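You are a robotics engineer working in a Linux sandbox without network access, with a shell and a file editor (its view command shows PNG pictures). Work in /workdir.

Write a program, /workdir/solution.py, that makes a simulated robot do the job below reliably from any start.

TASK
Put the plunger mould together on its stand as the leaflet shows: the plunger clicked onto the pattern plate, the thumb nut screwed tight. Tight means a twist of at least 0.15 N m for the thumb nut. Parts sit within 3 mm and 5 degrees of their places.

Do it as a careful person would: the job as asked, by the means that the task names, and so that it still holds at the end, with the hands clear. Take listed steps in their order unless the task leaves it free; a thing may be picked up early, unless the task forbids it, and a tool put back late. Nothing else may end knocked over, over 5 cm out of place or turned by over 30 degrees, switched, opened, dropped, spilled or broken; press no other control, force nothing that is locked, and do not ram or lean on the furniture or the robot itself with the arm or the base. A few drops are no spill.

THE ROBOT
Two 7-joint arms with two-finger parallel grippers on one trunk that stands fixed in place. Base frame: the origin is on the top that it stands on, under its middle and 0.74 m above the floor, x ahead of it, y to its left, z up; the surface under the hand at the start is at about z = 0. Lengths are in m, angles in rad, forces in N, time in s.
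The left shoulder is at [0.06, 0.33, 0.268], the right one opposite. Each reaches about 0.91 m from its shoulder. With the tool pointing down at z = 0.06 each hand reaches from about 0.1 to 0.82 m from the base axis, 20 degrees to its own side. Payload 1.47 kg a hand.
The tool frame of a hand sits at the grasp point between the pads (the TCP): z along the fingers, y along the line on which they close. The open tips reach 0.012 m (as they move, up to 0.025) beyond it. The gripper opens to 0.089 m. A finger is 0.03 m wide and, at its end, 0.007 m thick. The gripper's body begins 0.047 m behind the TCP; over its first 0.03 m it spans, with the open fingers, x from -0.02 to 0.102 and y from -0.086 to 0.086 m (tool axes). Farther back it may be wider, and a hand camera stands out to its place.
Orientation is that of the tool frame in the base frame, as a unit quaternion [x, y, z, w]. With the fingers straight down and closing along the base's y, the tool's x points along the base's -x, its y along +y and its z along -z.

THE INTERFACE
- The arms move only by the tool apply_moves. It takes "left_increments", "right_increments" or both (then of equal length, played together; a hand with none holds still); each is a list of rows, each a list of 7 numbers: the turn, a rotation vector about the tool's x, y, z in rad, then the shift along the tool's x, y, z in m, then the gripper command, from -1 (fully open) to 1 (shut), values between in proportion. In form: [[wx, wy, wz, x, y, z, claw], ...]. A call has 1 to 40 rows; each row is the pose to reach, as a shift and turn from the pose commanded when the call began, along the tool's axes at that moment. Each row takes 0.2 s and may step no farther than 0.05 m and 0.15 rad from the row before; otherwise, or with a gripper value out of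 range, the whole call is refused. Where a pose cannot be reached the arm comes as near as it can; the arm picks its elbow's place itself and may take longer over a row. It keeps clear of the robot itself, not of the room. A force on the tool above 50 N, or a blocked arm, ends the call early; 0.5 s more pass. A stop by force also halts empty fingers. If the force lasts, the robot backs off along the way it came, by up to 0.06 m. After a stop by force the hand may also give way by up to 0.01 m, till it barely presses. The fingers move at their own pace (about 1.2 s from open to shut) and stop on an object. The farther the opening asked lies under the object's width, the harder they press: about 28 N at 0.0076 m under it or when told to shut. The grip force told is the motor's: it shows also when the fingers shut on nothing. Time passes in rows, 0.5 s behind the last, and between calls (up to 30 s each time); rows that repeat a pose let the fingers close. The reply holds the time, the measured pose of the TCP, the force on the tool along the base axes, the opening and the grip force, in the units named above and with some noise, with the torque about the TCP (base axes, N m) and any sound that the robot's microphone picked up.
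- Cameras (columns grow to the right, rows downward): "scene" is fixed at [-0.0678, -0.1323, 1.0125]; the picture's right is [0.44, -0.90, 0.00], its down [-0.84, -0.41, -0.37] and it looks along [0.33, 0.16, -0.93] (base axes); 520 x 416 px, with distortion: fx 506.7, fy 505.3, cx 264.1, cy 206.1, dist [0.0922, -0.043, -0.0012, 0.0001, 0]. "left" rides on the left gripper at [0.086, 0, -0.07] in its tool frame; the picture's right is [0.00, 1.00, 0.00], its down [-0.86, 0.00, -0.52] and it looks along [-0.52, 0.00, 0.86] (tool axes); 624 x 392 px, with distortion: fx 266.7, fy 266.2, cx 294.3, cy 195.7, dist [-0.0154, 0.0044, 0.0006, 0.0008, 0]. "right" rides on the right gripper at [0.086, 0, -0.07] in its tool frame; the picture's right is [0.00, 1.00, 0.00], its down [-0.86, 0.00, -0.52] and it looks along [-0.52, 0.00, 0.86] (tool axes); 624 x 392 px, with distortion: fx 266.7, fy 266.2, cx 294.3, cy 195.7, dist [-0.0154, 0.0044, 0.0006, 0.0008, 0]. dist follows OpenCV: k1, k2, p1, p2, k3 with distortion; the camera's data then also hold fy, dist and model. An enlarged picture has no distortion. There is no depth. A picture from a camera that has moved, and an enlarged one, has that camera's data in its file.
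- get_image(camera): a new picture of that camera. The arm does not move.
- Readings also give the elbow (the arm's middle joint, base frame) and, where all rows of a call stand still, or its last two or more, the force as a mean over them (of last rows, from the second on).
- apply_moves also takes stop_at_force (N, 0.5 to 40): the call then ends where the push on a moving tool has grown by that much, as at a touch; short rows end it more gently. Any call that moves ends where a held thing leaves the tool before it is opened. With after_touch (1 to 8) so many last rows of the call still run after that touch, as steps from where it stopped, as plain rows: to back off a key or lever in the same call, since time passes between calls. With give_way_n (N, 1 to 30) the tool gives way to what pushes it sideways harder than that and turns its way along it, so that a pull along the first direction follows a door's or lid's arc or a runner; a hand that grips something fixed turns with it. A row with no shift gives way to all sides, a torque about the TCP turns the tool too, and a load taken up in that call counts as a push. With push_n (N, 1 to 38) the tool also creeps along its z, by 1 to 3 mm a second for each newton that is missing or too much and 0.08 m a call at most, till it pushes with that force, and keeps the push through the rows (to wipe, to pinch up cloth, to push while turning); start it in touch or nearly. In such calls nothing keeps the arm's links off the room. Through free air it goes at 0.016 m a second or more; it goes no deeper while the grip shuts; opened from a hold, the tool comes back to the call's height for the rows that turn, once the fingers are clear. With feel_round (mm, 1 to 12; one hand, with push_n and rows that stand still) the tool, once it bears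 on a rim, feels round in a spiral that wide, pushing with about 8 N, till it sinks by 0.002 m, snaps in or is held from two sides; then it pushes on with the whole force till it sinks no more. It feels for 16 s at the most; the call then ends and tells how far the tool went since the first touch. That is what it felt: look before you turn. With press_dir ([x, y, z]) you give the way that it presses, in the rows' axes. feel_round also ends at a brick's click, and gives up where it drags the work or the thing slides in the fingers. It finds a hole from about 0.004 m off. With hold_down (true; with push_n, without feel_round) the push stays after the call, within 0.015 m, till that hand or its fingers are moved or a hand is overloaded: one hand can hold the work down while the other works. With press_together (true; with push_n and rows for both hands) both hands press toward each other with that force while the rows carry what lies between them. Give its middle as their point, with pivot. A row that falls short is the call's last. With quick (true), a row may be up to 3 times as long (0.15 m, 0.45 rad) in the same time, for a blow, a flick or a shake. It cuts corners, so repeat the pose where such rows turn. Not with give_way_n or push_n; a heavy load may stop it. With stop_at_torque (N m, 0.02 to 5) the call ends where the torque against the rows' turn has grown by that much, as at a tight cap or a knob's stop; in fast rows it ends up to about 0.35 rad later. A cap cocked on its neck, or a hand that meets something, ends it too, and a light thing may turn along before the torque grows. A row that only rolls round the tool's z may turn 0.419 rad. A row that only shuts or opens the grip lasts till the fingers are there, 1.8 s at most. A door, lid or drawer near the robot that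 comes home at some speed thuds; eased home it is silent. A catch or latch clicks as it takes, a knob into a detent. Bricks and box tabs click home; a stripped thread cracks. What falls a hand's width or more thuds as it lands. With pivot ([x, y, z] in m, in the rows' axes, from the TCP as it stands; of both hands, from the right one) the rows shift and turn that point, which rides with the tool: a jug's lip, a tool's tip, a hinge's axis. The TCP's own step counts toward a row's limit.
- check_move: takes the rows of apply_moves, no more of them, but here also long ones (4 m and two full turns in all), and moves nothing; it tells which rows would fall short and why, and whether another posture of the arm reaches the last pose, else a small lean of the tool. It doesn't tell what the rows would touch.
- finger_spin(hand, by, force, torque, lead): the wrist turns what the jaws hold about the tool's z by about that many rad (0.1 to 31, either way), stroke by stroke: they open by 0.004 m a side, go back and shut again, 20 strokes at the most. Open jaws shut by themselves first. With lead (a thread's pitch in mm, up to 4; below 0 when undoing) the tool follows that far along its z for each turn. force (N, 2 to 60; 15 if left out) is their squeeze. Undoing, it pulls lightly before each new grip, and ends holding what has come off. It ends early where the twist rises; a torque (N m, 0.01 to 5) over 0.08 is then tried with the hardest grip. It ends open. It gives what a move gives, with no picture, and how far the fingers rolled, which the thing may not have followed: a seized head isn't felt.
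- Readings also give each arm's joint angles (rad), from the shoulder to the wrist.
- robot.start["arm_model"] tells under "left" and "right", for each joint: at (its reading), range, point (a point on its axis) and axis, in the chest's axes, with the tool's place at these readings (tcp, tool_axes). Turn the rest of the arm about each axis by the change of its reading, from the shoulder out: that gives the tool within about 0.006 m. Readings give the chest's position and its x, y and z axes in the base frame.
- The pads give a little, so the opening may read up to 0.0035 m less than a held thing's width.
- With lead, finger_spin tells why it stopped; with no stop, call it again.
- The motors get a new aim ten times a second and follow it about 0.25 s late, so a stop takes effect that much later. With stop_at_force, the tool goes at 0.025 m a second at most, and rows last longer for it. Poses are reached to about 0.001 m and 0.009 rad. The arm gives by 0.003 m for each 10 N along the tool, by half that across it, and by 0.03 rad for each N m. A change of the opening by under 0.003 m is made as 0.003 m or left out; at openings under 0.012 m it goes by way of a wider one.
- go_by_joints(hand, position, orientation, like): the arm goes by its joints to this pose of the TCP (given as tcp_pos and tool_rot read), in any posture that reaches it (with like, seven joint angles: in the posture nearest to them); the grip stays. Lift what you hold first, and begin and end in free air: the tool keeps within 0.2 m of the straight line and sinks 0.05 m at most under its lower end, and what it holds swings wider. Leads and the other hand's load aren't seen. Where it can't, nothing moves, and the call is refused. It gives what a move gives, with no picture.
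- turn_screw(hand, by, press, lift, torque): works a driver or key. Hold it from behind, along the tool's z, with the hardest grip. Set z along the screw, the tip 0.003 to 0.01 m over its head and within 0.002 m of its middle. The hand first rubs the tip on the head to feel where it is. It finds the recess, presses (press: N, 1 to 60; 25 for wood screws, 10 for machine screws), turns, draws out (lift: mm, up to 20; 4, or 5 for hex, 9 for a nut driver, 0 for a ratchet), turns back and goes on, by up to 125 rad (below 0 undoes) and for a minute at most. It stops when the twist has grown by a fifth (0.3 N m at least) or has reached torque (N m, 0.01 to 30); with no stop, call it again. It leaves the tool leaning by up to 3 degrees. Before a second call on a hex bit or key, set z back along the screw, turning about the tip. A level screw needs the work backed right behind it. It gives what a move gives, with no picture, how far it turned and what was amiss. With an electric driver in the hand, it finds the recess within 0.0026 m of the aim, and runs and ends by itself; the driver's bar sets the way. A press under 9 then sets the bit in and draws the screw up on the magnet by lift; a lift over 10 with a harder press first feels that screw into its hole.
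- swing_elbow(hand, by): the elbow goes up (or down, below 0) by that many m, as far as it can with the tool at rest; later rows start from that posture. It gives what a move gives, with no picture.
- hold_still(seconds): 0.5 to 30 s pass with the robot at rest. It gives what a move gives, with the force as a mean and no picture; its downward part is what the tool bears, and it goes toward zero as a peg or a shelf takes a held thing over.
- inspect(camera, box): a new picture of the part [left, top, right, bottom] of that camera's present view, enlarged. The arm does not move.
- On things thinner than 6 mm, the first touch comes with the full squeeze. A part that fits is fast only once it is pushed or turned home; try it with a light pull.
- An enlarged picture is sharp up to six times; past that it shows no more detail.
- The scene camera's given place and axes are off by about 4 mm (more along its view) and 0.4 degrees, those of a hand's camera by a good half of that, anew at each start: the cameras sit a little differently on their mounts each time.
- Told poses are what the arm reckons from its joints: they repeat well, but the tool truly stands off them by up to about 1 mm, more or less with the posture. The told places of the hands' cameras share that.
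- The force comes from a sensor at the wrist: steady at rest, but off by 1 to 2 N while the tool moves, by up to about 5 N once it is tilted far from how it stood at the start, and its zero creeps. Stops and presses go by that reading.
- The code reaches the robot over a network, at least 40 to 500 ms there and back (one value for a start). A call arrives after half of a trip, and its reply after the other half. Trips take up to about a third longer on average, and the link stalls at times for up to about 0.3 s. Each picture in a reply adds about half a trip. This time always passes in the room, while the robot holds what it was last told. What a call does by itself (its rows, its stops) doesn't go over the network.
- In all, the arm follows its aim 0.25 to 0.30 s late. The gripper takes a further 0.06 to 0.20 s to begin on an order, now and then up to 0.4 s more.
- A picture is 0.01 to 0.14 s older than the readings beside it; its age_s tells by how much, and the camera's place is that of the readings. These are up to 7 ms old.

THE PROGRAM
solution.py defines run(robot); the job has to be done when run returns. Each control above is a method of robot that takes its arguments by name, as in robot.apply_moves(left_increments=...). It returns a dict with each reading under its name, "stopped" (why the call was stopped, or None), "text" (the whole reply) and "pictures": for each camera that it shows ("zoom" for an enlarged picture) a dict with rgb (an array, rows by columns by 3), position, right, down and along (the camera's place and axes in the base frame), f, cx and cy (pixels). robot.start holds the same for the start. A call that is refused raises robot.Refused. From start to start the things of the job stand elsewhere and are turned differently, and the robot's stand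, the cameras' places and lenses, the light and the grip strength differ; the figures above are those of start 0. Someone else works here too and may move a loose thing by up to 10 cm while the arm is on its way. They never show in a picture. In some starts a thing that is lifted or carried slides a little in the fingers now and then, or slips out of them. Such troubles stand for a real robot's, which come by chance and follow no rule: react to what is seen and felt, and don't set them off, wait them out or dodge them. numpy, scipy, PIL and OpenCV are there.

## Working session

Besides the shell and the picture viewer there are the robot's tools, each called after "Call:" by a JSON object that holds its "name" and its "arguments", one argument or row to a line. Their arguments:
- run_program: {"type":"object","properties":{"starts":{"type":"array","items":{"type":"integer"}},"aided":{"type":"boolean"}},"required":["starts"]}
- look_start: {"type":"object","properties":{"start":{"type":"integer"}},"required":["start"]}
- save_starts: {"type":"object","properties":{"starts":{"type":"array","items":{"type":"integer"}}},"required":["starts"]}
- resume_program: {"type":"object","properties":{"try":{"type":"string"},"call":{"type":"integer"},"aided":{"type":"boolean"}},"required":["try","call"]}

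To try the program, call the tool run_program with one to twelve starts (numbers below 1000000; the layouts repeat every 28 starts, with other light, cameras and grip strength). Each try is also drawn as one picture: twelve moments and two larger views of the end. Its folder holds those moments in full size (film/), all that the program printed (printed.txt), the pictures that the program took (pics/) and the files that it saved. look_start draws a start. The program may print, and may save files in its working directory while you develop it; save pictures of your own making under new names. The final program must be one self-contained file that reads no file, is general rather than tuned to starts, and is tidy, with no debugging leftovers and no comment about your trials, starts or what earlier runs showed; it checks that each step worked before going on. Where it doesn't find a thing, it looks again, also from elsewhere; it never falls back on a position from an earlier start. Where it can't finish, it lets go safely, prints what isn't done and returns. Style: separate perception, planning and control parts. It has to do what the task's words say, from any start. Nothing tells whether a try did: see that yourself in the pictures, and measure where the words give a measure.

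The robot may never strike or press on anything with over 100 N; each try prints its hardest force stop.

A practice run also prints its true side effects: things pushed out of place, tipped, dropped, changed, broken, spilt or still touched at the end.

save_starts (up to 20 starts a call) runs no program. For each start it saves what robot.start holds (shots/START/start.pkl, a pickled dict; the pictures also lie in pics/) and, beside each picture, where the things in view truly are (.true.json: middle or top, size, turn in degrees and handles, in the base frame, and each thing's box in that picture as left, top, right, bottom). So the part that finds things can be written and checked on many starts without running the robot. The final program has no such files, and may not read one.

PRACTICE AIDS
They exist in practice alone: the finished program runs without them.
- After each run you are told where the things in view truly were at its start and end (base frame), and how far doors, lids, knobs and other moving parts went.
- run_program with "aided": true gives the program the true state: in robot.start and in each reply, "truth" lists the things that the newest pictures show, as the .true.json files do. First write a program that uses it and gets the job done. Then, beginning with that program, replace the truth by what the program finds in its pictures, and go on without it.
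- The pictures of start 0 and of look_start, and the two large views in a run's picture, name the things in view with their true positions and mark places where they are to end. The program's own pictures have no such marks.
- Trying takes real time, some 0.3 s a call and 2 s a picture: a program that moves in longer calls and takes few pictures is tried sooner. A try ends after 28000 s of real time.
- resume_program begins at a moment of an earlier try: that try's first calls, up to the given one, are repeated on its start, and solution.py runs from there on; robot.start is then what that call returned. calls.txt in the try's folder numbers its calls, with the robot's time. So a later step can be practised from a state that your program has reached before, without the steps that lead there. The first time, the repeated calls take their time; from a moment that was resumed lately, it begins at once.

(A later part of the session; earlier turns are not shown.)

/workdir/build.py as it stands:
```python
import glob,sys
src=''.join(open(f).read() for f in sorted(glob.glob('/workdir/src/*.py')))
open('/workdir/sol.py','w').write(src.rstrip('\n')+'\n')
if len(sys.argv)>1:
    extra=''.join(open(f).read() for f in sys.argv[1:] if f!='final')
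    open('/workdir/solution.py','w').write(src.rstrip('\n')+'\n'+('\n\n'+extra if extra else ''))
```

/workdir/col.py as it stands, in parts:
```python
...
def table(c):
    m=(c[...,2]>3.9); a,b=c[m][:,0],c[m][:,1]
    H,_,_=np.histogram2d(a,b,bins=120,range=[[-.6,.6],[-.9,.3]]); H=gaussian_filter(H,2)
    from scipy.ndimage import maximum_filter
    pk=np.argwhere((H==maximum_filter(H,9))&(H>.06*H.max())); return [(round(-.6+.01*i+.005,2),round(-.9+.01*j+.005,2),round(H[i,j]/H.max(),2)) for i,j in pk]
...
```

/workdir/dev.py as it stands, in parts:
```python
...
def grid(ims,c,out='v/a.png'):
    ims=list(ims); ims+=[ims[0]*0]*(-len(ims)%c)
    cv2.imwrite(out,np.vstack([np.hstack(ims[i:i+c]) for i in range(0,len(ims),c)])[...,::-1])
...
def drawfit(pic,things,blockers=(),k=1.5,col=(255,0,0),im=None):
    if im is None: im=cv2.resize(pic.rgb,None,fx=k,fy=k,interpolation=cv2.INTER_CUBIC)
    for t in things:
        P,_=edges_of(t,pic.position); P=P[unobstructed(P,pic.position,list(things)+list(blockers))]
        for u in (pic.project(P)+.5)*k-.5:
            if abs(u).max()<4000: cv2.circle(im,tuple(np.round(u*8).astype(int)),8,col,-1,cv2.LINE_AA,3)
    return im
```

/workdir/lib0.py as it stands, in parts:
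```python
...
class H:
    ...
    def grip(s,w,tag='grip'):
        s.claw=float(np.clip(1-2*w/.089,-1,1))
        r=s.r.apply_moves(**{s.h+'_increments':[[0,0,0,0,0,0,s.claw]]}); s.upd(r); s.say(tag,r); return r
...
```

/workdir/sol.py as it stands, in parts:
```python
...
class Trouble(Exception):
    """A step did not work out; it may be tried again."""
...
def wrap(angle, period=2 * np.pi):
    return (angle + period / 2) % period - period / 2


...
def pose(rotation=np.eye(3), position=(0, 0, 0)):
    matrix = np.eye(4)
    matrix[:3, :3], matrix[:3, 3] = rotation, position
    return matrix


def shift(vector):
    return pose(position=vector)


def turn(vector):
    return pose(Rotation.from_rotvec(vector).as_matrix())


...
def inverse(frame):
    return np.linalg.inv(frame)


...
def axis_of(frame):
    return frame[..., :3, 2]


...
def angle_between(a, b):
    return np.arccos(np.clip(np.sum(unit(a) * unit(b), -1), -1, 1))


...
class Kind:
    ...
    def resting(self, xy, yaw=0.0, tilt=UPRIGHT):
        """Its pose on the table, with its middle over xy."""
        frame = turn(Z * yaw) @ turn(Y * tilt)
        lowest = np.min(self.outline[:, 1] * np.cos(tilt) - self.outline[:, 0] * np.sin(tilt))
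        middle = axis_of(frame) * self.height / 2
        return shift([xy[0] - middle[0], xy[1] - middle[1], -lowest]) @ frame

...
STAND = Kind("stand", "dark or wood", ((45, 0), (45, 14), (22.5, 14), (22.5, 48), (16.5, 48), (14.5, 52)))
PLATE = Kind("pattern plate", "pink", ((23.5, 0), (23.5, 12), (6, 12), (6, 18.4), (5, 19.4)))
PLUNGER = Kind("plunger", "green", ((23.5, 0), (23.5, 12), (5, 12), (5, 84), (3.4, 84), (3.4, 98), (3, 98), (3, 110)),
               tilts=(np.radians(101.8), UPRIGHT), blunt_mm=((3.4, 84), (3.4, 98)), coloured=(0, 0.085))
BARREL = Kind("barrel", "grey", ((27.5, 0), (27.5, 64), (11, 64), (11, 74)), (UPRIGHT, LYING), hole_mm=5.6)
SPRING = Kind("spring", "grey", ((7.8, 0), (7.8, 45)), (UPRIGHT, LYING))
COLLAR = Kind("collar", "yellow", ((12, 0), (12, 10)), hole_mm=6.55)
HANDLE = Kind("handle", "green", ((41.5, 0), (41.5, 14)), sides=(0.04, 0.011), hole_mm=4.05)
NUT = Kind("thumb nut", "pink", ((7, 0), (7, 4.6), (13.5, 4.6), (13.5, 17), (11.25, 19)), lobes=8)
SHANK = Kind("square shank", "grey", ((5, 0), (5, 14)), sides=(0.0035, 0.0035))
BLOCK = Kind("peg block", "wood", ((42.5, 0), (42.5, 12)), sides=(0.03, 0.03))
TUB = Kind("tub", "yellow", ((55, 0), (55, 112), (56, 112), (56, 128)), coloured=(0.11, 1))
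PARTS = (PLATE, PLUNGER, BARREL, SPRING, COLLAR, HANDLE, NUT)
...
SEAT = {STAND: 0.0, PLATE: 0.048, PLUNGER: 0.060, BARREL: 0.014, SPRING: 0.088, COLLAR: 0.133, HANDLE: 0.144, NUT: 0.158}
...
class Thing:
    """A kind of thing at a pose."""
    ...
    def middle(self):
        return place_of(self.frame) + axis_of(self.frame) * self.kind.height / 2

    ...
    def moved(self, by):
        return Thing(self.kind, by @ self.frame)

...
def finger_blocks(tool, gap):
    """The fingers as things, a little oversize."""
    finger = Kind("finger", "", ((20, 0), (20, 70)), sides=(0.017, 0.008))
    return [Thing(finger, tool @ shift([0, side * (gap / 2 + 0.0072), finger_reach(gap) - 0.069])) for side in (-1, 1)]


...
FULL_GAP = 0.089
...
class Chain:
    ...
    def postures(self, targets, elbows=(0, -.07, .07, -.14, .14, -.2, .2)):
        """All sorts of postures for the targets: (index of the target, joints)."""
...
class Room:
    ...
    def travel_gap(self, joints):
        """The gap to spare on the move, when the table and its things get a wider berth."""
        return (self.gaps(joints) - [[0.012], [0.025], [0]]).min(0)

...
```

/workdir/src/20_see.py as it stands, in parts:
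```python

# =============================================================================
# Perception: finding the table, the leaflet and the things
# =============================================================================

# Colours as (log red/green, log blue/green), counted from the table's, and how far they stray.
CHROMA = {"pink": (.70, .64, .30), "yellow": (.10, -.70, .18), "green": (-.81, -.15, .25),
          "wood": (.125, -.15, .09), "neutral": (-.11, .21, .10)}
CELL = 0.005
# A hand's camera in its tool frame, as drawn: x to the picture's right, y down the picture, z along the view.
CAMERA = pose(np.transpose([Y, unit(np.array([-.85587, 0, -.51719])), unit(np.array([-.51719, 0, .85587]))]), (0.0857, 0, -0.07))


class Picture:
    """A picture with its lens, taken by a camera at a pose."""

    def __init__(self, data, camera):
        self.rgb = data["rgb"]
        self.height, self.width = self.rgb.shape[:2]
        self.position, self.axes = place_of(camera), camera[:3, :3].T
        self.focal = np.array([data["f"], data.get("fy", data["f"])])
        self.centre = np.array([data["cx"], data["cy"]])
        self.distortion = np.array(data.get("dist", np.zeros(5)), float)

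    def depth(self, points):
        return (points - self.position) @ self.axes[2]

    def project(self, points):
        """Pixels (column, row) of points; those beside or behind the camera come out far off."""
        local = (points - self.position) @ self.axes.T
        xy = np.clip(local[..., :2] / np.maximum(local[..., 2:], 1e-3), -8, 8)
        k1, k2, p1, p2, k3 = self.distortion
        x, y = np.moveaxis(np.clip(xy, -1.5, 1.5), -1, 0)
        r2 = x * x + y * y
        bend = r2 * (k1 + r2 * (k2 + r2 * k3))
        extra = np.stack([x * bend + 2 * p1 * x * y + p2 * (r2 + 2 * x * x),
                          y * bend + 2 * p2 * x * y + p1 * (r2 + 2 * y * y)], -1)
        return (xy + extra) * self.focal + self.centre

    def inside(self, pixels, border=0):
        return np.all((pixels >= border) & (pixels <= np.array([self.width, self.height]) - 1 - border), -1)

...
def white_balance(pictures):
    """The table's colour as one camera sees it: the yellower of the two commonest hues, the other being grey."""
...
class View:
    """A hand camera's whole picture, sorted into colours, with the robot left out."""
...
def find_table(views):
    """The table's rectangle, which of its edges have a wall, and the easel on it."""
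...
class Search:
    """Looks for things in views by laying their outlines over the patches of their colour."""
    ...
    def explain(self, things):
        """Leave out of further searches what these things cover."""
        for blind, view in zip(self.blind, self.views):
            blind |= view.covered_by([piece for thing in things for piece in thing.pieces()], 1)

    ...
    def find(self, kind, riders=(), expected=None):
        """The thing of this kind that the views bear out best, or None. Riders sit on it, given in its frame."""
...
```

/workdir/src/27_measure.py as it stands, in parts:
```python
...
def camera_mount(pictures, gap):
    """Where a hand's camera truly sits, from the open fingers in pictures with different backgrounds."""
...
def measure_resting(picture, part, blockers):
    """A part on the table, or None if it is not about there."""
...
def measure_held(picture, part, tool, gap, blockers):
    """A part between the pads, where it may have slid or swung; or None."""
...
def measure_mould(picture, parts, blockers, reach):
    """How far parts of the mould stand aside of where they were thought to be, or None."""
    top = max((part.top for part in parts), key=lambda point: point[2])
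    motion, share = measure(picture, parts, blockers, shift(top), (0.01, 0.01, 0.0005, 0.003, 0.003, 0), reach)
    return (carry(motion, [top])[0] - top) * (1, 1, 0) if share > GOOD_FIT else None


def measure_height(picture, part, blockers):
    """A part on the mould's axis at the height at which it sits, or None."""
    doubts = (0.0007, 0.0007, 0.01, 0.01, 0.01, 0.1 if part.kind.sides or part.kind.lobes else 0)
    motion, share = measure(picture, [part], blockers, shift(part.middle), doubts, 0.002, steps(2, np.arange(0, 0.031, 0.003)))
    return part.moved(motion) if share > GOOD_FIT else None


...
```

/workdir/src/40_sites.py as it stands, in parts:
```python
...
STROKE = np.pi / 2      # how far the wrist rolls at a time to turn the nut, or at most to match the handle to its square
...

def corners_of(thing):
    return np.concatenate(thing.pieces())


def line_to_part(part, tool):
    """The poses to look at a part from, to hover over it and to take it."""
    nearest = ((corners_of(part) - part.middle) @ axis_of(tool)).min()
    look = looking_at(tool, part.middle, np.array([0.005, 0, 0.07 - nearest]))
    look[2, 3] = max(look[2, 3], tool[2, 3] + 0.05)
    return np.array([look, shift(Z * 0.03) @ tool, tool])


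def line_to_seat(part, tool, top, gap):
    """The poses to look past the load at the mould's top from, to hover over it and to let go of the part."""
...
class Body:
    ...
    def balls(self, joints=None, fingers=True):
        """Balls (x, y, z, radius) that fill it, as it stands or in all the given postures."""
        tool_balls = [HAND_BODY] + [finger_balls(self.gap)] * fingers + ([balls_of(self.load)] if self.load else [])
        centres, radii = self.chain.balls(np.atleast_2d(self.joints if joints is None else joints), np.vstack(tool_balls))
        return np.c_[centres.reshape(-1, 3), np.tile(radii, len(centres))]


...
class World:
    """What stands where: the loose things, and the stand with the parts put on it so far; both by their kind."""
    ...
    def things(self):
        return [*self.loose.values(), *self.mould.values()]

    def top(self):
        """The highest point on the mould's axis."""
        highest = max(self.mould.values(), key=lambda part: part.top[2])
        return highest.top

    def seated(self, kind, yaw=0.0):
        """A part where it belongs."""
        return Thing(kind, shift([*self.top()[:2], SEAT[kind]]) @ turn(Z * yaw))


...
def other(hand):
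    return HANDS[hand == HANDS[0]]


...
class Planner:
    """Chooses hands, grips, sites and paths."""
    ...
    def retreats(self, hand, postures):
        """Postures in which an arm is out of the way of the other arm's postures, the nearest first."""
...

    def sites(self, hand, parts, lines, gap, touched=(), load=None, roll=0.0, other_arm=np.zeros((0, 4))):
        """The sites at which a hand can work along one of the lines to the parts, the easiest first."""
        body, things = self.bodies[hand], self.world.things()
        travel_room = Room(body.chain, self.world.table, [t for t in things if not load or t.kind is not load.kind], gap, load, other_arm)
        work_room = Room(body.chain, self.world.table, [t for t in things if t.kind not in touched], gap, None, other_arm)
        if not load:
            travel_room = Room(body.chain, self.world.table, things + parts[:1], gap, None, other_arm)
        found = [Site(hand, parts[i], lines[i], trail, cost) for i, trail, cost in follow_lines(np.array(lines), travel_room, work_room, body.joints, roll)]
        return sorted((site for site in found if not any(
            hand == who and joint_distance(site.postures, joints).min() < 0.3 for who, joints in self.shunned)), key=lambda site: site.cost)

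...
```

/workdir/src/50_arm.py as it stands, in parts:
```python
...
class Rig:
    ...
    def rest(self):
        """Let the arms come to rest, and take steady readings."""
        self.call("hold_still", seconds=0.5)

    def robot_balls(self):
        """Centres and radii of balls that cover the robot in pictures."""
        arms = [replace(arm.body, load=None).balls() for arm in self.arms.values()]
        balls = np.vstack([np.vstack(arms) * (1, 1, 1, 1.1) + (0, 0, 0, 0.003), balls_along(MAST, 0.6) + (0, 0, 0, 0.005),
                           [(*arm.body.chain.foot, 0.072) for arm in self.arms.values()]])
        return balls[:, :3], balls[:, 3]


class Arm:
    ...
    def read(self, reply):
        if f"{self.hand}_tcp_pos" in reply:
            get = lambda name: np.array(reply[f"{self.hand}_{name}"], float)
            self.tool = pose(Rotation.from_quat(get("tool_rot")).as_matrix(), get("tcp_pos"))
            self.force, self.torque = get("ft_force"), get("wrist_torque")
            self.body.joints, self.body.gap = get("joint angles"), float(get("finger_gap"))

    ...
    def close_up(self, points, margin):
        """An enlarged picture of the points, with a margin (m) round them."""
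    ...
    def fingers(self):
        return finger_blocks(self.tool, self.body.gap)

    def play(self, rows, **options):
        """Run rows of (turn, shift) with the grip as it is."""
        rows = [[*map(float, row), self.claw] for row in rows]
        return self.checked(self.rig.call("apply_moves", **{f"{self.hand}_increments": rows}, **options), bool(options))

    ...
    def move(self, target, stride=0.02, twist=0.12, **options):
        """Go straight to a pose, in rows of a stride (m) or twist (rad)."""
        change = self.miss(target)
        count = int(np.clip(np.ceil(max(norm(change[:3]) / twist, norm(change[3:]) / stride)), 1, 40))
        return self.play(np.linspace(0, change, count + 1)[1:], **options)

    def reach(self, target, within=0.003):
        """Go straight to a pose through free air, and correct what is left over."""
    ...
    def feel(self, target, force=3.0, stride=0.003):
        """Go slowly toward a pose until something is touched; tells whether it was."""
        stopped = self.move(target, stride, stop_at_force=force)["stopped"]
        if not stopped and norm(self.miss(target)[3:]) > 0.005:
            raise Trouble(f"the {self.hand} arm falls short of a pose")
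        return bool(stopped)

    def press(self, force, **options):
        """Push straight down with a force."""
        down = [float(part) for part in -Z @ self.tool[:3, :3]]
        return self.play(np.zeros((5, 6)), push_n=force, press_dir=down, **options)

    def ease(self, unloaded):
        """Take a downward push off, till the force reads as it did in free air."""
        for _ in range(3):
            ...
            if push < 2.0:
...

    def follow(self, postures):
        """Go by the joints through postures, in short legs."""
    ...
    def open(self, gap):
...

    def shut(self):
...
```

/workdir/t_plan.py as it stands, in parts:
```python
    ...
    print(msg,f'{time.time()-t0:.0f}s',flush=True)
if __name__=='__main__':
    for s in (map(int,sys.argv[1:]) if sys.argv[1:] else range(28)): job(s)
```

```bash
cd /workdir && python - <<'EOF'
s=open('src/20_see.py').read()
s+='''

def find_things(views, table, known, riders):
    """The things that the views show, by their kind. The riders sit on the stand, and are given in its frame."""
    search, found = Search(views, table), {}
    for kind in (TUB, STAND, BLOCK, PLATE, NUT, COLLAR, PLUNGER, HANDLE, BARREL, SPRING):
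        if not any(rider.kind is kind for rider in riders):
            thing = search.find(kind, riders if kind is STAND else (), known.get(kind))
            thing = thing or (None if kind in PARTS else known.get(kind))
            if thing:
                found[kind] = thing
                search.explain([thing] + [rider.moved(thing.frame) for rider in riders if kind is STAND])
    return found
'''
open('src/20_see.py','w').write(s)

s=open('src/40_sites.py').read()
s=s.replace('''def corners_of(thing):''','''def placing(load, goal, tool):
    """The tool's pose that has the load, given in its frame, at the goal. A round load's yaw is left as in tool."""
    if load.kind.sides:
        return goal.frame @ inverse(load.frame)
    tool = turn(np.cross(axis_of(tool @ load.frame), axis_of(goal.frame))) @ tool
    return shift(goal.middle - load.moved(tool).middle) @ tool


def corners_of(thing):''')
s=s.replace('''    def seated(self, kind, yaw=0.0):''','''    def shift_mould(self, by):
        self.mould = {kind: part.moved(shift(by)) for kind, part in self.mould.items()}

    def seated(self, kind, yaw=0.0):''')
s=s.replace('''    def sites(self, hand, parts''','''    def lookouts(self, hand):
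        """High postures, in a random order, in which the wrist can roll all the way round."""
        room = self.room(hand, self.bodies[other(hand)].balls())
        return [joints for joints in self.random.permutation(self.resting[hand])
                if room.chain.tool(joints)[2, 3] > 0.3 and room.chain.tool(joints)[0, 3] > 0.15 and self.can_roll(hand, joints)]

    def can_roll(self, hand, joints):
        room = self.room(hand, self.bodies[other(hand)].balls())
        return room.travel_gap(np.array([np.r_[joints[:6], roll] for roll in np.linspace(-3, 3, 13)])).min() > 0

    def shun(self, site):
        self.shunned.append((site.hand, site.postures[-1]))

    def sites(self, hand, parts''')
open('src/40_sites.py','w').write(s)

open('src/60_job.py','w').write('''

# =============================================================================
# The job
# =============================================================================

TRIES = 8
TIGHT = 0.24        # the twist that the nut is given (N m)
# How far over its seat a part is home when the hand has lowered it.
HOME = {PLATE: 0.002, PLUNGER: 0.0055, BARREL: 0.003, SPRING: 0.003, COLLAR: 0.003, HANDLE: 0.003, NUT: 0.0105}


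class Job:
    def __init__(self, robot):
        self.rig = Rig(robot)
        self.arms = self.rig.arms
        self.world = self.planner = None
        self.lookouts = {}

    # ---- Looking round ----

    def sweep(self, arm):
        """Four pictures all round, by rolling the wrist: (picture, the tool's pose, the robot's balls) each."""
        joints, shots = arm.body.joints, []
        for roll in np.copysign(1, joints[6]) * (np.clip(abs(joints[6]), 1.8, 2.9) - np.arange(4) * np.pi / 2):
            arm.follow([arm.body.joints, np.r_[joints[:6], roll]])
            shots.append((arm.picture(), arm.tool, self.rig.robot_balls()))
        return shots

    @staticmethod
    def views_of(arm, shots):
        return [View(Picture(data, tool @ arm.mount), arm.balance, balls) for data, tool, balls in shots]

    def first_look(self):
        """Look round from over the places where the hands start, and learn the cameras and the table."""
        views = []
        for arm in self.arms.values():
            arm.open(FULL_GAP)
            arm.reach(shift(Z * max(0.36 - arm.tool[2, 3], 0)) @ arm.tool)
            self.lookouts[arm.hand] = arm.body.joints
        for arm in self.arms.values():
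            shots = self.sweep(arm)
            arm.mount = camera_mount([data for data, _, _ in shots], arm.body.gap)
            arm.balance = white_balance([Picture(data, tool @ arm.mount) for data, tool, _ in shots])
            views += self.views_of(arm, shots)
        self.world = World(find_table(views), {}, {})
        self.planner = Planner({hand: arm.body for hand, arm in self.arms.items()}, self.world)
        self.take_stock(views)

    def look_round(self, elsewhere):
        """Look round again, from where the hands first did or from elsewhere."""
        views, there = [], []
        for hand, arm in self.arms.items():
            arm.open(FULL_GAP)
            goals = ([] if elsewhere else [self.lookouts[hand]]) + self.planner.lookouts(hand)[:3]
            if any(self.travel(hand, goal) for goal in goals):
                there.append(arm)
        for arm in there:
            if self.planner.can_roll(arm.hand, arm.body.joints):
                views += self.views_of(arm, self.sweep(arm))
        self.take_stock(views)

    def take_stock(self, views):
        world = self.world
        stand = world.mould.get(STAND)
        riders = [part.moved(inverse(stand.frame)) for kind, part in world.mould.items() if kind is not STAND]
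        world.loose = find_things(views, world.table, {**world.loose, **world.mould}, riders)
        if stand:
            world.shift_mould(world.loose.pop(STAND).middle - stand.middle)
        elif STAND in world.loose:
            world.mould[STAND] = world.loose.pop(STAND)

    # ---- Getting about ----

    def travel(self, hand, goal):
        """Take an arm to a posture; tells whether there was a way."""
        if np.allclose(self.arms[hand].body.joints, goal, atol=0.01):
            return True
        path = self.planner.path(hand, goal)
        if path is not None:
            self.arms[hand].follow(path)
        return path is not None

    def make_way(self, *sites):
        """Take the idle arm out of the way of the other's sites; tells whether that could be done."""
        idle = other(sites[0].hand)
        return any(self.travel(idle, goal) for goal in self.planner.retreats(idle, np.vstack([site.postures for site in sites])))

    def bring(self, site, alone=True):
        """Take a hand to where it looks at a site."""
        if (alone and not self.make_way(site)) or not self.travel(site.hand, site.postures[0]):
            self.planner.shun(site)
            raise Trouble(f"the {site.hand} arm finds no way to the {site.part.kind.name}")
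        self.rig.rest()

    # ---- Looking closely ----

    def blockers(self, arm, *without):
        """All that may hide something from an arm's camera."""
        return [thing for thing in self.world.things() if thing.kind not in without] + arm.fingers() + ([arm.held] if arm.body.load else [])

    def see_loose(self, arm, part):
        seen = measure_resting(arm.close_up(corners_of(part), 0.014), part, self.blockers(arm, part.kind))
        if not seen:
            raise Trouble(f"the {part.kind.name} is not where it was")
        return seen

    def see_load(self, arm):
        held = arm.held
        seen = measure_held(arm.close_up(corners_of(held), 0.01), held, arm.tool, arm.body.gap, [])
        if not seen or angle_between(axis_of(seen.frame), axis_of(held.frame)) > (0.04 if held.kind is NUT else 0.2):
            raise Trouble(f"the {held.kind.name} has slid in the fingers")
        arm.body.load = seen.moved(inverse(arm.tool))

    def see_mould(self, arm):
        """Measure where the mould's top stands."""
        world = self.world
        rounds = [part for kind, part in world.mould.items() if not kind.sides and kind is not SPRING]
        blockers = self.blockers(arm, *(part.kind for part in rounds))
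        aside = measure_mould(arm.close_up(np.concatenate([corners_of(part) for part in rounds]), 0.012), rounds, blockers, 0.012)
        if aside is None:
            raise Trouble("the mould is not where it was")
        world.shift_mould(aside)
        if PLUNGER in world.mould:
            tip = world.top()
            picture = arm.close_up(np.array([tip, tip - 0.035 * Z]), 0.015)

    # ---- Moving a part ----

    def take(self, site, grip):
        arm, kind = self.arms[site.hand], site.part.kind
        arm.open(grip.opening)
        self.bring(site)
        part = self.world.loose[kind] = self.see_loose(arm, site.part)
        planned = site.part.moved(inverse(site.poses[-1]))
        look, hover, grasp = line_to_part(part, placing(planned, part, site.poses[-1]))
        arm.reach(hover, 0.0005)
        if arm.feel(grasp, stride=0.004):
            raise Trouble(f"the fingers met something at the {kind.name}")
        load = part.moved(inverse(arm.tool))
        arm.shut()
        if abs(arm.body.gap - grip.width) > 0.003:
            raise Trouble(f"the fingers missed the {kind.name}")
        arm.body.load = load.moved(shift(-Y * load.middle[1]))
        del self.world.loose[kind]
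        arm.move(hover)
        arm.move(look)

    def put_down(self, site, grip):
        arm = self.arms[site.hand]
        self.bring(site)
        self.see_load(arm)
        look, hover, bottom = line_to_part(site.part, placing(arm.body.load, site.part, site.poses[-1]))
        arm.reach(hover)
        arm.reach(shift(Z * 0.006) @ bottom, 0.001)
        unloaded = arm.force
        arm.feel(shift(Z * -0.003) @ bottom, 2.0, 0.001)
        arm.ease(unloaded)
        arm.open(grip.opening)
        self.world.loose[site.part.kind] = site.part
        arm.move(hover)
        arm.move(look)

    def put_on(self, site, grip):
        arm, kind, world = self.arms[site.hand], site.part.kind, self.world
        self.bring(site)
        self.see_load(arm)
        self.see_mould(arm)
        goal = world.seated(kind, site.part.yaw)
        _, hover, bottom = line_to_seat(goal, placing(arm.body.load, goal, site.poses[-1]), world.top(), grip.opening)
        arm.reach(hover)
        arm.reach(shift(Z * (world.top()[2] + 0.004 - SEAT[kind])) @ bottom, 0.0003)
        unloaded = arm.force
        self.lower(arm, unloaded)
        if kind is PLUNGER:
            arm.press(25)
        if kind is NUT:
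            arm.press(6)
            arm.play(np.outer(np.linspace(0, STROKE, 9)[1:], np.eye(6)[2]), push_n=6)
        arm.ease(unloaded)
        left = arm.held
        arm.open(grip.opening)
        world.mould[kind] = world.seated(kind, left.yaw)
        arm.move(shift(Z * (hover[2, 3] - arm.tool[2, 3])) @ arm.tool)
        self.rig.rest()
        seen = measure_height(arm.close_up(corners_of(world.mould[kind]), 0.02), world.mould[kind], self.blockers(arm, kind))

    def lower(self, arm, unloaded):
        """Lower the load onto the mould until it is home, feeling round wherever it hangs."""
        kind = arm.body.load.kind
        to_go = lambda: arm.held.frame[2, 3] - SEAT[kind]
        for _ in range(5):
            arm.feel(shift(-Z * (to_go() + 0.002)) @ arm.tool, 3.0, 0.002)
            if to_go() < HOME[kind]:
                return
            if kind is HANDLE and to_go() < 0.0155:
                arm.press(5)
                arm.play(np.outer(np.linspace(0, STROKE, 17)[1:], np.eye(6)[2]), push_n=5)
            else:
                arm.press(8, feel_round=4)
            arm.ease(unloaded)
        raise Trouble(f"the {kind.name} does not go on")

    def fit(self, kind):
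        """Put a part on the mould, by way of the table if need be."""
        for _ in range(4):
            if kind not in self.world.loose or not self.world.mould:
                raise Trouble(f"the {kind.name if self.world.mould else STAND.name} is not in sight")
            transfer = self.planner.transfer(self.world.loose[kind])
            self.make_way(transfer.pick, transfer.drop)
            self.take(transfer.pick, transfer.grip)
            if transfer.final:
                return self.put_on(transfer.drop, transfer.grip)
            self.put_down(transfer.drop, transfer.grip)
        raise Trouble(f"the {kind.name} cannot be brought into reach")


def run(robot):
    job = Job(robot)
    job.first_look()
    for kind in PARTS:
        job.fit(kind)
''')
EOF
cat > hooks.py <<'EOF'
import pickle, time, traceback
np.set_printoptions(precision=1, suppress=True, linewidth=200)
NAMES={STAND:'mould stand',PLATE:'pattern plate',PLUNGER:'plunger',BARREL:'mould barrel',SPRING:'coil spring',COLLAR:'spring collar',HANDLE:'cross handle',NUT:'thumb nut',BLOCK:'peg block',TUB:'sealed corn starch tub'}
DEV={'truth':{},'t':0,'n':0,'rec':[],'log':[],'job':None}
def log(*a):
    DEV['log'].append(f"[{DEV['n']} {DEV['t']:.0f}] "+' '.join(map(str,a)))
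def say(*a):
    log(*a); print(DEV['log'][-1])
_call=Rig.call
def call(self,control,**kw):
    DEV['n']+=1
    try: r=_call(self,control,**kw)
    except Trouble as e: say('REFUSED',control,e); raise
    DEV['t']=r.get('t',DEV['t'])
    if 'truth' in r and control in('inspect','get_image'): DEV['truth']={t['name']:t for t in r['truth']}
    if control not in('inspect','get_image','hold_still'):
        h=kw.get('hand') or ('left' if 'left_increments' in kw else 'right'); a=self.arms[h]
        extra=[l for l in r['text'].split('\n') if l and not l.startswith(('t:','left_','right_','chest ','left joints allow','right joints allow','stops so','hardest'))]
        o={k:v for k,v in kw.items() if k in('stop_at_force','push_n','feel_round','stop_at_torque')}
        log(h[0],control[:5],len(kw.get(h+'_increments',[])),o or '','p',a.tool[:3,3]*1000,'F',a.force,'T',(a.torque*100).round(),'g',round(a.body.gap*1000,1),
            *([f"dq {np.abs(a.body.joints-kw['like']).max():.2f}"] if 'like' in kw else []),*[e[:150] for e in extra])
    return r
Rig.call=call
def plain(t): return (t.kind.name,t.frame) if t.kind.name!='finger' else ('finger',t.frame)
def spy(name):
    f=globals()[name]
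    def g(picture,part,*a):
        DEV['share']=None; out=f(picture,part,*a)
        ps=part if isinstance(part,list) else [part]
        DEV['rec'].append(dict(fn=name,n=DEV['n'],rgb=picture.rgb,position=picture.position,axes=picture.axes,focal=picture.focal,centre=picture.centre,
            parts=[plain(p) for p in ps],args=[[plain(t) for t in x] if isinstance(x,list) else x for x in a],truth=DEV['truth'],islist=isinstance(part,list)))
        m=f"{name[8:]} {ps[-1].kind.name} share {DEV['share']:.2f}"
        if isinstance(out,Thing):
            m+=f" moved {(out.middle-part.middle)*1000} tilt {np.degrees(out.tilt):.1f}"
            t=DEV['truth'].get(NAMES.get(out.kind))
            if t: m+=f" err {(out.middle-t['centre'])*1000} truetilt {t['tilt']}"+(f" yawerr {wrap(np.degrees(out.yaw)-t['yaw'],180):.0f}" if out.kind.sides else '')
        elif out is not None:
            m+=f" moved {out*1000}"; t=DEV['truth'].get(NAMES.get(ps[-1].kind))
            if t: m+=f" err {(ps[-1].middle+out-t['centre'])*1000}"
        else: m+=' NONE'
        log(m); return out
    globals()[name]=g
_measure=measure
def measure(*a):
    r=_measure(*a); DEV['share']=r[1]; return r
for n in [n for n in list(globals()) if n.startswith('measure_')]: spy(n)
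_transfer=Planner.transfer
def transfer(self,part):
    t=_transfer(self,part); log('PLAN',part.kind.name,t.pick.hand,t.grip.slant,f'{t.pick.cost:.1f} {t.drop.cost:.1f}','final' if t.final else t.drop.part.middle*1000); return t
Planner.transfer=transfer
_init=Trouble.__init__
def init(self,*a): _init(self,*a); say('TROUBLE',*a)
Trouble.__init__=init
_run=run
def run(robot):
    try: _run(robot)
    except Exception: say(traceback.format_exc()[-900:])
    finally:
        print('calls',DEV['n'],'t',DEV['t'],'cpu',round(time.process_time()))
        open('log.txt','w').write('\n'.join(DEV['log'])+'\n')
        for r in DEV['rec']: r['rgb']=cv2.imencode('.png',r['rgb'])[1]
        pickle.dump(DEV['rec'],open('rec.pkl','wb'))
EOF
python build.py hooks.py && python -c "import solution"
```

```text
(no output)
```

Call:
{"name": "run_program", "arguments": {
  "starts": [0],
  "aided": true
}}

```text
start 0: the program ran to its end; ended at 248 s after 153 calls; force stops 0; side effects: pm spring is still touched; picture: runs/017_start0/film.png
truly, at the start (base frame, m): mould stand middle [0.204, -0.061, 0.026], turned -71.0 degrees; pattern plate middle [0.133, 0.096, 0.01], turned 44.0 degrees; mould barrel middle [0.435, 0.006, 0.037], turned -175.0 degrees; coil spring middle [0.371, -0.149, 0.023], turned -141.0 degrees; spring collar middle [0.251, -0.164, 0.005], turned 29.0 degrees; cross handle middle [0.221, -0.277, 0.007], turned -170.0 degrees; plunger middle [0.146, 0.2, 0.014], turned -114.0 degrees; thumb nut middle [0.37, 0.041, 0.01], turned 131.0 degrees; peg block middle [0.33, -0.21, 0.014], turned -90.0 degrees; leaflet middle [0.606, 0.039, 0.133], turned -93.0 degrees
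truly, at the end (base frame, m): mould stand middle [0.204, -0.061, 0.026], turned -71.0 degrees; pattern plate middle [0.206, -0.061, 0.058], turned 32.0 degrees; mould barrel middle [0.206, -0.061, 0.051], turned 95.0 degrees; coil spring middle [0.238, -0.044, 0.232], turned -156.0 degrees; spring collar middle [0.251, -0.164, 0.005], turned 29.0 degrees; cross handle middle [0.221, -0.277, 0.007], turned -170.0 degrees; plunger middle [0.206, -0.061, 0.115], turned 34.0 degrees; thumb nut middle [0.37, 0.041, 0.01], turned 131.0 degrees; peg block middle [0.33, -0.21, 0.014], turned -90.0 degrees; leaflet middle [0.606, 0.039, 0.133], turned -93.0 degrees
[153 247] TROUBLE the spring has slid in the fingers
[153 247] Traceback (most recent call last):
  File "solution.py", line 1780, in run
    try: _run(robot)
         ~~~~^^^^^^^
  File "solution.py", line 1722, in run
    job.fit(kind)
    ~~~~~~~^^^^^^
  File "solution.py", line 1713, in fit
    return self.put_on(transfer.drop, transfer.grip)
           ~~~~~~~~~~~^^^^^^^^^^^^^^^^^^^^^^^^^^^^^^
  File "solution.py", line 1667, in put_on
    self.see_load(arm)
    ~~~~~~~~~~~~~^^^^^
  File "solution.py", line 1612, in see_load
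    raise Trouble(f"the {held.kind.name} has slid in the fingers")
<run_path>.Trouble: the spring has slid in the fingers

calls 153 t 247.4 cpu 20
```

```bash
cd /workdir; cat runs/017_start0/log.txt | cut -c1-230 | grep -v "go_by .* dq 0.0[0-4]" | head -150
cat > rec.py <<'EOF'
from dev import *
import sol,glob
KN={k.name:k for k in list(NAMES)+[SHANK]}; KN['finger']=finger_blocks(np.eye(4),.05)[0].kind
def th(p): return Thing(KN[p[0]],p[1])
def load(d):
    out=[]
    for r in pickle.load(open(d+'/rec.pkl','rb')):
        p=Picture({'rgb':cv2.imdecode(r['rgb'],1),'f':r['focal'][0],'cx':r['centre'][0],'cy':r['centre'][1]},pose(r['axes'].T,r['position']))
        r['pic']=p; r['parts']=[th(x) for x in r['parts']]; r['args']=[[th(t) for t in x] if isinstance(x,list) else x for x in r['args']]; r['dir']=d; out.append(r)
    return out
LAST={}
_m=sol.measure
def m(*a):
    r=_m(*a); LAST.update(motion=r[0],share=r[1],things=a[1],blockers=a[2]); return r
sol.measure=m
def redo(r): return getattr(sol,r['fn'])(r['pic'],r['parts'] if r['islist'] else r['parts'][0],*r['args'])
def show(r,k=.62):
    redo(r); im=drawfit(r['pic'],[t.moved(LAST['motion']) for t in LAST['things']],LAST['blockers'],k=k)
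    cv2.putText(im,f"{r['dir'][5:]} {r['n']} {r['fn'][8:]} {LAST['share']:.2f}",(3,12),0,.45,(255,255,0),1); return im
if __name__=='__main__':
    R=[r for d in sys.argv[3].split(',') for dd in sorted(glob.glob('runs/'+d)) for r in load(dd)]
    for f in sys.argv[4:]: R=[r for r in R if any(x in f"{r['fn']} {r['parts'][-1].kind.name} #{r['n']}#" for x in f.split('|'))]
    grid([show(r,float(sys.argv[2])) for r in R[:24]],int(sys.argv[1]))
EOF
python rec.py 4 0.62 017_start0
```

```text
[1 1] l apply 3  p [430.4 169.1 359.9] F [ 0.1 -0.1 -0.1] T [2. 2. 0.] g 88.9
[2 3] r apply 5  p [ 416.6 -201.   359.9] F [0. 0. 0.] T [0. 2. 1.] g 88.9
[7 11] l go_by 0  p [430.7 170.1 359.5] F [ 0.1 -0.1  0. ] T [3. 2. 1.] g 88.9 dq 0.07
[13 19] r go_by 0  p [ 416.5 -200.4  360.3] F [0.  0.1 0.1] T [-3.  0.  1.] g 88.9 dq 0.06
[15 22] r go_by 0  p [ 416.4 -200.   360.2] F [0.  0.2 0.2] T [-4.  1.  1.] g 88.9 dq 0.07
[17 25] r go_by 0  p [ 416.6 -200.2  360.1] F [0.  0.  0.1] T [0. 0. 1.] g 88.9 dq 0.09
[18 26] r go_by 0  p [ 416.7 -200.1  360.1] F [0.  0.1 0.1] T [-1.  1.  2.] g 88.9 dq 0.11
[19 26] PLAN pattern plate right 12 0.3 0.2 final
[20 34] r apply 1  p [ 416.7 -200.1  360. ] F [0.  0.3 0.2] T [-3.  1.  1.] g 62.8
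[24 40] resting pattern plate share 1.00 moved [-1.  -0.2 -0.6] tilt 0.0 err [-0.1 -1.  -0.9] truetilt 0
[25 42] r apply 2  p [134.7  97.6  57.3] F [ 0.4  0.6 -0.3] T [-10.   5.   1.] g 62.8
[26 43] r apply 1  p [134.7  98.5  57.1] F [0.2 0.2 0.1] T [-3.  3.  1.] g 62.8
[27 44] r apply 1  p [134.7  98.7  56.4] F [ 0.   0.6 -0.2] T [-10.   1.   2.] g 62.8
[28 45] r apply 1  p [134.5  98.   57.1] F [0.5 0.3 0. ] T [-4.  5.  0.] g 62.8
[29 47] r apply 8 {'stop_at_force': 3.0} p [134.8  98.   27.4] F [0.3 0.4 0.2] T [-4.  3.  1.] g 62.8
[30 49] r apply 1  p [134.7  97.6  27.4] F [0.2 0.3 0.2] T [-5.  4.  1.] g 47.2
[31 50] r apply 2  p [135.   98.3  57.5] F [ 0.4  0.3 -0.1] T [-3.  5. -1.] g 47.2
[32 52] r apply 2  p [138.5 105.   88.1] F [ 0.3  0.2 -0.1] T [-2.  3.  0.] g 47.2
[33 53] r go_by 0  p [196.8  14.6 134.7] F [0.3 0.2 0.1] T [-2.  4. -1.] g 47.2 dq 0.06
[34 55] r go_by 0  p [191.8 -73.7 130.3] F [ 0.3  0.3 -0.2] T [-4.  4.  1.] g 47.2 dq 0.06
[36 56] held pattern plate share 0.90 moved [ 0.  -0.  -0.3] tilt 0.5 err [-0.4 -0.5 -1.1] truetilt 0
[37 56] mould stand share 0.96 moved [-2.6 -2.5 -0. ] err [-0.2 -0.7  0. ]
[38 59] r apply 2  p [206.7 -58.9 105.7] F [0.4 0.1 0. ] T [0. 3. 1.] g 47.2
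[39 60] r apply 2  p [206.2 -59.8  85. ] F [0.2 0.2 0. ] T [-2.  4.  1.] g 46.8
[40 61] r apply 1  p [205.9 -59.   84.6] F [0.3 0.2 0. ] T [-2.  4.  0.] g 46.8
[41 62] r apply 1  p [205.8 -59.1  84.5] F [0.4 0.2 0. ] T [-3.  6.  0.] g 46.8
[42 63] r apply 1  p [205.8 -59.1  84.1] F [ 0.1  0.3 -0.1] T [-3.  2.  0.] g 46.8
[43 65] r apply 5 {'stop_at_force': 3.0} p [206.5 -59.2  75.9] F [0.2 0.1 0.4] T [-3.  3.  1.] g 46.8 stopped in row 5 (right hand): the force on the tool changed by as much as was asked; the commanded pose now lies on the row's l
[44 66] r apply 1  p [206.6 -59.1  75.9] F [0.2 0.3 0.1] T [-4.  2.  1.] g 62.8
[45 68] r apply 2  p [206.4 -59.7 106.4] F [ 0.3  0.3 -0.2] T [-5.  4.  1.] g 62.8
[47 69] height pattern plate share 0.98 moved [ 0.2  0.2 -1. ] tilt 0.2 err [-1.1 -0.5 -1.3] truetilt 0
[47 69] PLAN plunger left 47 1.4 2.4 [240.  80.  55.]
[48 75] r go_by 0  p [ 459.7 -328.7  219.3] F [-0.2  0.2  0.2] T [-3. -3.  1.] g 62.8 dq 0.08
[49 77] l apply 1  p [430.5 169.8 359.7] F [-0.1 -0.2  0.4] T [ 3. -2.  2.] g 25.7
[54 87] resting plunger share 0.79 moved [-3.4  1.  -1.6] tilt 101.7 err [-2.   1.  -1.4] truetilt 102
[55 89] l apply 5  p [144.9 200.   56.8] F [ 1.2 -0.6 -0.4] T [ 8. 13.  1.] g 25.7
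[56 90] l apply 1  p [145.9 200.5  56.9] F [ 1.3 -0.6 -0.3] T [ 7. 14.  1.] g 25.7
[57 91] l apply 1  p [146.4 199.5  56.5] F [ 1.2 -0.7 -0.4] T [ 8. 15.  0.] g 25.7
[58 92] l apply 1  p [146.  200.5  57.8] F [ 1.2 -0.9 -0.5] T [10. 14. -2.] g 25.7
[59 95] l apply 8 {'stop_at_force': 3.0} p [145.8 199.9  26.9] F [ 1.2 -0.5 -0.3] T [ 6. 14.  3.] g 25.7
[60 96] l apply 1  p [145.7 199.9  27. ] F [ 1.1 -0.6 -0.2] T [ 7. 14.  0.] g 10.1
[61 98] l apply 2  p [145.5 200.7  56.7] F [ 1.2 -0.7 -0.8] T [ 6. 11.  0.] g 10.1
[62 99] l apply 5  p [228.1 161.9  77.3] F [ 1.4 -0.5 -0.6] T [ 4. 13.  3.] g 10.1
[68 108] held plunger share 0.90 moved [-2.9  2.8 -0.1] tilt 0.5 err [-4.2  3.5 -2. ] truetilt 1
[69 110] l apply 4  p [253.3  67.2  84.2] F [ 0.8 -0.9 -1. ] T [12. 11.  2.] g 10.1
[70 111] l apply 2  p [252.9  67.4  60. ] F [ 0.9 -1.  -0.9] T [13. 11.  1.] g 10.1
[71 114] l apply 9 {'stop_at_force': 2.0} p [253.5  66.4  52.2] F [ 0.8 -0.8 -0.1] T [12. 11.  3.] g 10.1 stopped in row 9 (left hand): the force on the tool changed by as much as was asked; the commanded pose now lies on the row'
[72 115] l apply 1  p [253.5  66.4  52.1] F [ 0.9 -0.9 -0.5] T [13. 12.  2.] g 25.7
[73 116] l apply 2  p [252.4  67.8  84.6] F [ 1.2 -0.9 -0.9] T [16. 17.  4.] g 25.7
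[74 118] l apply 4  p [295.8  25.1 131.9] F [ 1.1 -0.8 -0.5] T [11. 15.  5.] g 25.7
[74 118] PLAN plunger right 0 0.2 0.5 final
[77 127] r apply 1  p [ 460.3 -329.9  219.3] F [0.  0.1 0.2] T [-3.  0.  2.] g 25.7
[78 128] r go_by 0  p [416.2 -95.8 225.3] F [-0.2  0.9  0.2] T [-11.  -3.  -1.] g 25.7 dq 0.05
[79 131] r go_by 0  p [236.6  82.1 179.9] F [0.  0.3 0.1] T [-6.  0.  1.] g 25.7 dq 0.09
[81 132] resting plunger share 0.89 moved [ 3.5 -4.9 -0.8] tilt 0.1 err [-0.5 -0.9 -0.8] truetilt 0
[82 135] r apply 5  p [242.4  75.4  99.8] F [0.  0.2 0.2] T [-3.  0.  1.] g 25.7
[83 136] r apply 1  p [244.   75.4  99.8] F [-0.1  0.1  0.2] T [-3. -2.  1.] g 25.7
[84 137] r apply 1  p [243.9  75.3 100.9] F [0.  0.1 0.3] T [-2.  0.  1.] g 25.7
[85 138] r apply 1  p [242.8  74.9  99.8] F [0.  0.2 0.3] T [-4.  0.  1.] g 25.7
[86 141] r apply 8 {'stop_at_force': 3.0} p [243.6  75.1  69.9] F [0.3 0.1 0.1] T [-4.  4.  1.] g 25.7
[87 142] r apply 1  p [243.4  75.   70. ] F [0.1 0.1 0.2] T [-3.  1.  1.] g 10.1
[88 143] r apply 2  p [244.1  74.9 100.1] F [ 0.2  0.  -0.5] T [-1.  1.  1.] g 10.1
[89 145] r apply 4  p [238.5  78.1 179.3] F [ 0.   0.1 -0.2] T [-2.  0.  1.] g 10.1
[92 148] held plunger share 0.85 moved [-1.2  0.7 -1.7] tilt 0.9 err [-1.9  0.  -3. ] truetilt 0
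[93 148] mould pattern plate share 0.96 moved [ 0.6  0.3 -0. ] err [-0.6 -0.4 -0.3]
[94 151] r apply 3  p [206.1 -62.2 210.9] F [ 0.   0.2 -0.2] T [-4.  1.  1.] g 10.1
[95 153] r apply 4  p [205.8 -62.  143.7] F [-0.3  0.  -0.4] T [-1. -3.  1.] g 10.1
[96 154] r apply 1  p [205.8 -62.  144. ] F [-0.1  0.1 -0.2] T [-1.  0.  2.] g 10.1
[97 155] r apply 1  p [205.8 -62.  143.6] F [ 0.1  0.1 -0.1] T [-2.  3.  1.] g 10.1
[98 156] r apply 1  p [206.3 -62.9 143.4] F [-0.1  0.1 -0.3] T [-3. -1.  1.] g 10.1
[99 158] r apply 7 {'stop_at_force': 3.0} p [206.2 -62.6 131.3] F [-0.1  0.3  0.4] T [-3. -2.  1.] g 10.1
[100 160] r apply 5 {'push_n': 25} p [207.2 -60.6 130. ] F [-5.3 -7.6 25. ] T [-42.  19.  -1.] g 10.1 heard: snap
[101 161] r apply 1  p [206.7 -61.3 129.8] F [-1.1  0.4  6. ] T [-7. -4.  3.] g 10.1
[102 162] r apply 1  p [206.6 -61.5 129.8] F [-0.6  0.9  3.8] T [ 0. -4.  2.] g 10.1
[103 163] r apply 1  p [206.4 -62.4 130. ] F [0.2 1.3 2.6] T [ 2. -6.  2.] g 10.1
[104 164] r apply 1  p [206.2 -63.  129.2] F [0.2 0.1 0.1] T [-1.  3.  1.] g 25.7
[105 166] r apply 5  p [205.9 -63.2 211.2] F [0.1 0.  0.1] T [-1.  0.  1.] g 25.7
[107 167] height plunger share 0.90 moved [-0.1 -0.6 -3. ] tilt 0.7 err [-0.7 -0.  -3. ] truetilt 0
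[107 167] PLAN barrel right 30 0.3 0.3 final
[108 171] r apply 1  p [206. -63. 211.] F [0.1 0.  0.1] T [-1.  1.  1.] g 71.4
[110 176] r go_by 0  p [392.   30.  132.7] F [0.7 0.3 0. ] T [-4. 10. -4.] g 71.4 dq 0.07
[112 177] resting barrel share 0.98 moved [ 0.6  0.3 -0.3] tilt 0.2 err [ 0.5 -0.3 -0.3] truetilt 0
[113 180] r apply 4  p [432.2   8.1  92.2] F [ 0.8  0.3 -0.2] T [-4.  8. -4.] g 71.4
[114 181] r apply 1  p [432.2   8.2  92.1] F [ 0.7  0.2 -0.1] T [-3.  9. -5.] g 71.4
[115 182] r apply 1  p [431.5   6.6  93.1] F [ 0.8  0.4 -0.1] T [-5.  9. -5.] g 71.4
[116 183] r apply 1  p [432.1   8.4  92.5] F [0.7 0.2 0.1] T [-3.  9. -3.] g 71.4
[117 185] r apply 8 {'stop_at_force': 3.0} p [432.7   7.8  61.8] F [0.9 0.4 0.1] T [-5. 12. -5.] g 71.4
[118 187] r apply 1  p [432.6   7.6  62.1] F [0.6 0.3 0.2] T [-4.  8. -4.] g 55.0
[119 188] r apply 2  p [431.9   7.5  92.3] F [ 0.9  0.3 -0.7] T [-4. 10. -4.] g 55.0
[120 190] r apply 4  p [392.4  31.2 132.3] F [ 0.8  0.4 -0.7] T [-5.  9. -5.] g 55.0
[124 195] held barrel share 0.96 moved [ 0.1  0.3 -0.7] tilt 0.4 err [-0.3 -1.1 -0.5] truetilt 0
[125 195] mould plunger share 0.87 moved [ 0.9 -0.9 -0. ] err [ 0.3 -0.3 -0. ]
[127 198] r apply 3  p [206.5 -60.2 245.2] F [ 1.   0.2 -0.4] T [-2. 13. -5.] g 55.0
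[128 199] r apply 1  p [206.8 -59.9 236.5] F [ 1.  0. -1.] T [-4. 15. -6.] g 55.0
[129 200] r apply 1  p [206.8 -59.8 236.7] F [ 0.8  0.1 -0.7] T [-3. 13. -5.] g 55.0
[130 201] r apply 1  p [206.3 -59.1 237.5] F [ 1.   0.3 -0.5] T [-4. 14. -6.] g 55.0
[131 202] r apply 1  p [207.8 -59.7 235.9] F [ 0.9  0.3 -0.6] T [-5. 13. -6.] g 55.0
[132 212] r apply 40 {'stop_at_force': 3.0} p [207.3 -59.6  76.2] F [0.6 0.2 0.3] T [-7. 11. -4.] g 55.0 stopped in row 40 (right hand): the force on the tool changed by as much as was asked; the commanded pose now lies on the row
[133 213] r apply 1  p [207.3 -59.6  76.2] F [0.8 0.3 0. ] T [-5. 12. -4.] g 71.4
[134 216] r apply 9  p [207.6 -59.5 245.1] F [ 0.8  0.2 -0.2] T [-4. 12. -5.] g 71.4
[136 217] height barrel share 0.96 moved [ 0.9 -0.1 -0.2] tilt 0.1 err [ 0.2 -1.4 -0.2] truetilt 0
[136 217] PLAN spring left 0 0.2 0.2 final
[138 226] l apply 1  p [266.8 405.2 449.5] F [ 0.  -0.2  0. ] T [3. 1. 2.] g 31.6
[142 232] resting spring share 0.68 moved [-0.4 -0.9  0.3] tilt 0.2 err [-1.3 -1.1 -0.2] truetilt 0
[143 234] l apply 2  p [ 369.2 -149.7   77.1] F [-0.2 -0.3  0. ] T [ 5. -2.  1.] g 31.6
[144 236] l apply 1  p [ 369.3 -150.2   77.5] F [-0.3 -0.3  0. ] T [ 4. -5.  1.] g 31.6
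[145 237] l apply 1  p [ 369.2 -150.4   76.5] F [-0.2 -0.3  0. ] T [ 4. -2.  0.] g 31.6
[146 238] l apply 1  p [ 369.7 -150.4   77.5] F [-0.3 -0.2 -0.3] T [ 4. -4.  1.] g 31.6
[147 240] l apply 8 {'stop_at_force': 3.0} p [ 369.6 -150.8   47.9] F [-0.2 -0.5  0.2] T [ 6. -4.  1.] g 31.6
[148 242] l apply 1  p [ 369.4 -150.7   47.5] F [-0.3 -0.2  0. ] T [ 2. -5.  1.] g 15.6
[149 243] l apply 2  p [ 369.3 -149.3   77. ] F [-0.6  0.  -0.8] T [ 0. -8.  1.] g 15.6
[150 244] l apply 2  p [ 373.5 -146.2  115.1] F [-0.2 -0.4 -0.4] T [ 6. -2.  1.] g 15.6
[153 247] held spring share 0.17 NONE
[153 247] TROUBLE the spring has slid in the fingers
[153 247] Traceback (most recent call last):
  File "solution.py", line 1780, in run
    try: _run(robot)
         ~~~~^^^^^^^
  File "solution.py", line 1722, in run
    job.fit(kind)
    ~~~~~~~^^^^^^
  File "solution.py", line 1713, in fit
    return self.put_on(transfer.drop, transfer.grip)
           ~~~~~~~~~~~^^^^^^^^^^^^^^^^^^^^^^^^^^^^^^
  File "solution.py", line 1667, in put_on
    self.see_load(arm)
    ~~~~~~~~~~~~~^^^^^
  File "solution.py", line 1612, in see_load
    raise Trouble(f"the {held.kind.name} has slid in the fingers")
<run_path>.Trouble: the spring has slid in the fingers
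```

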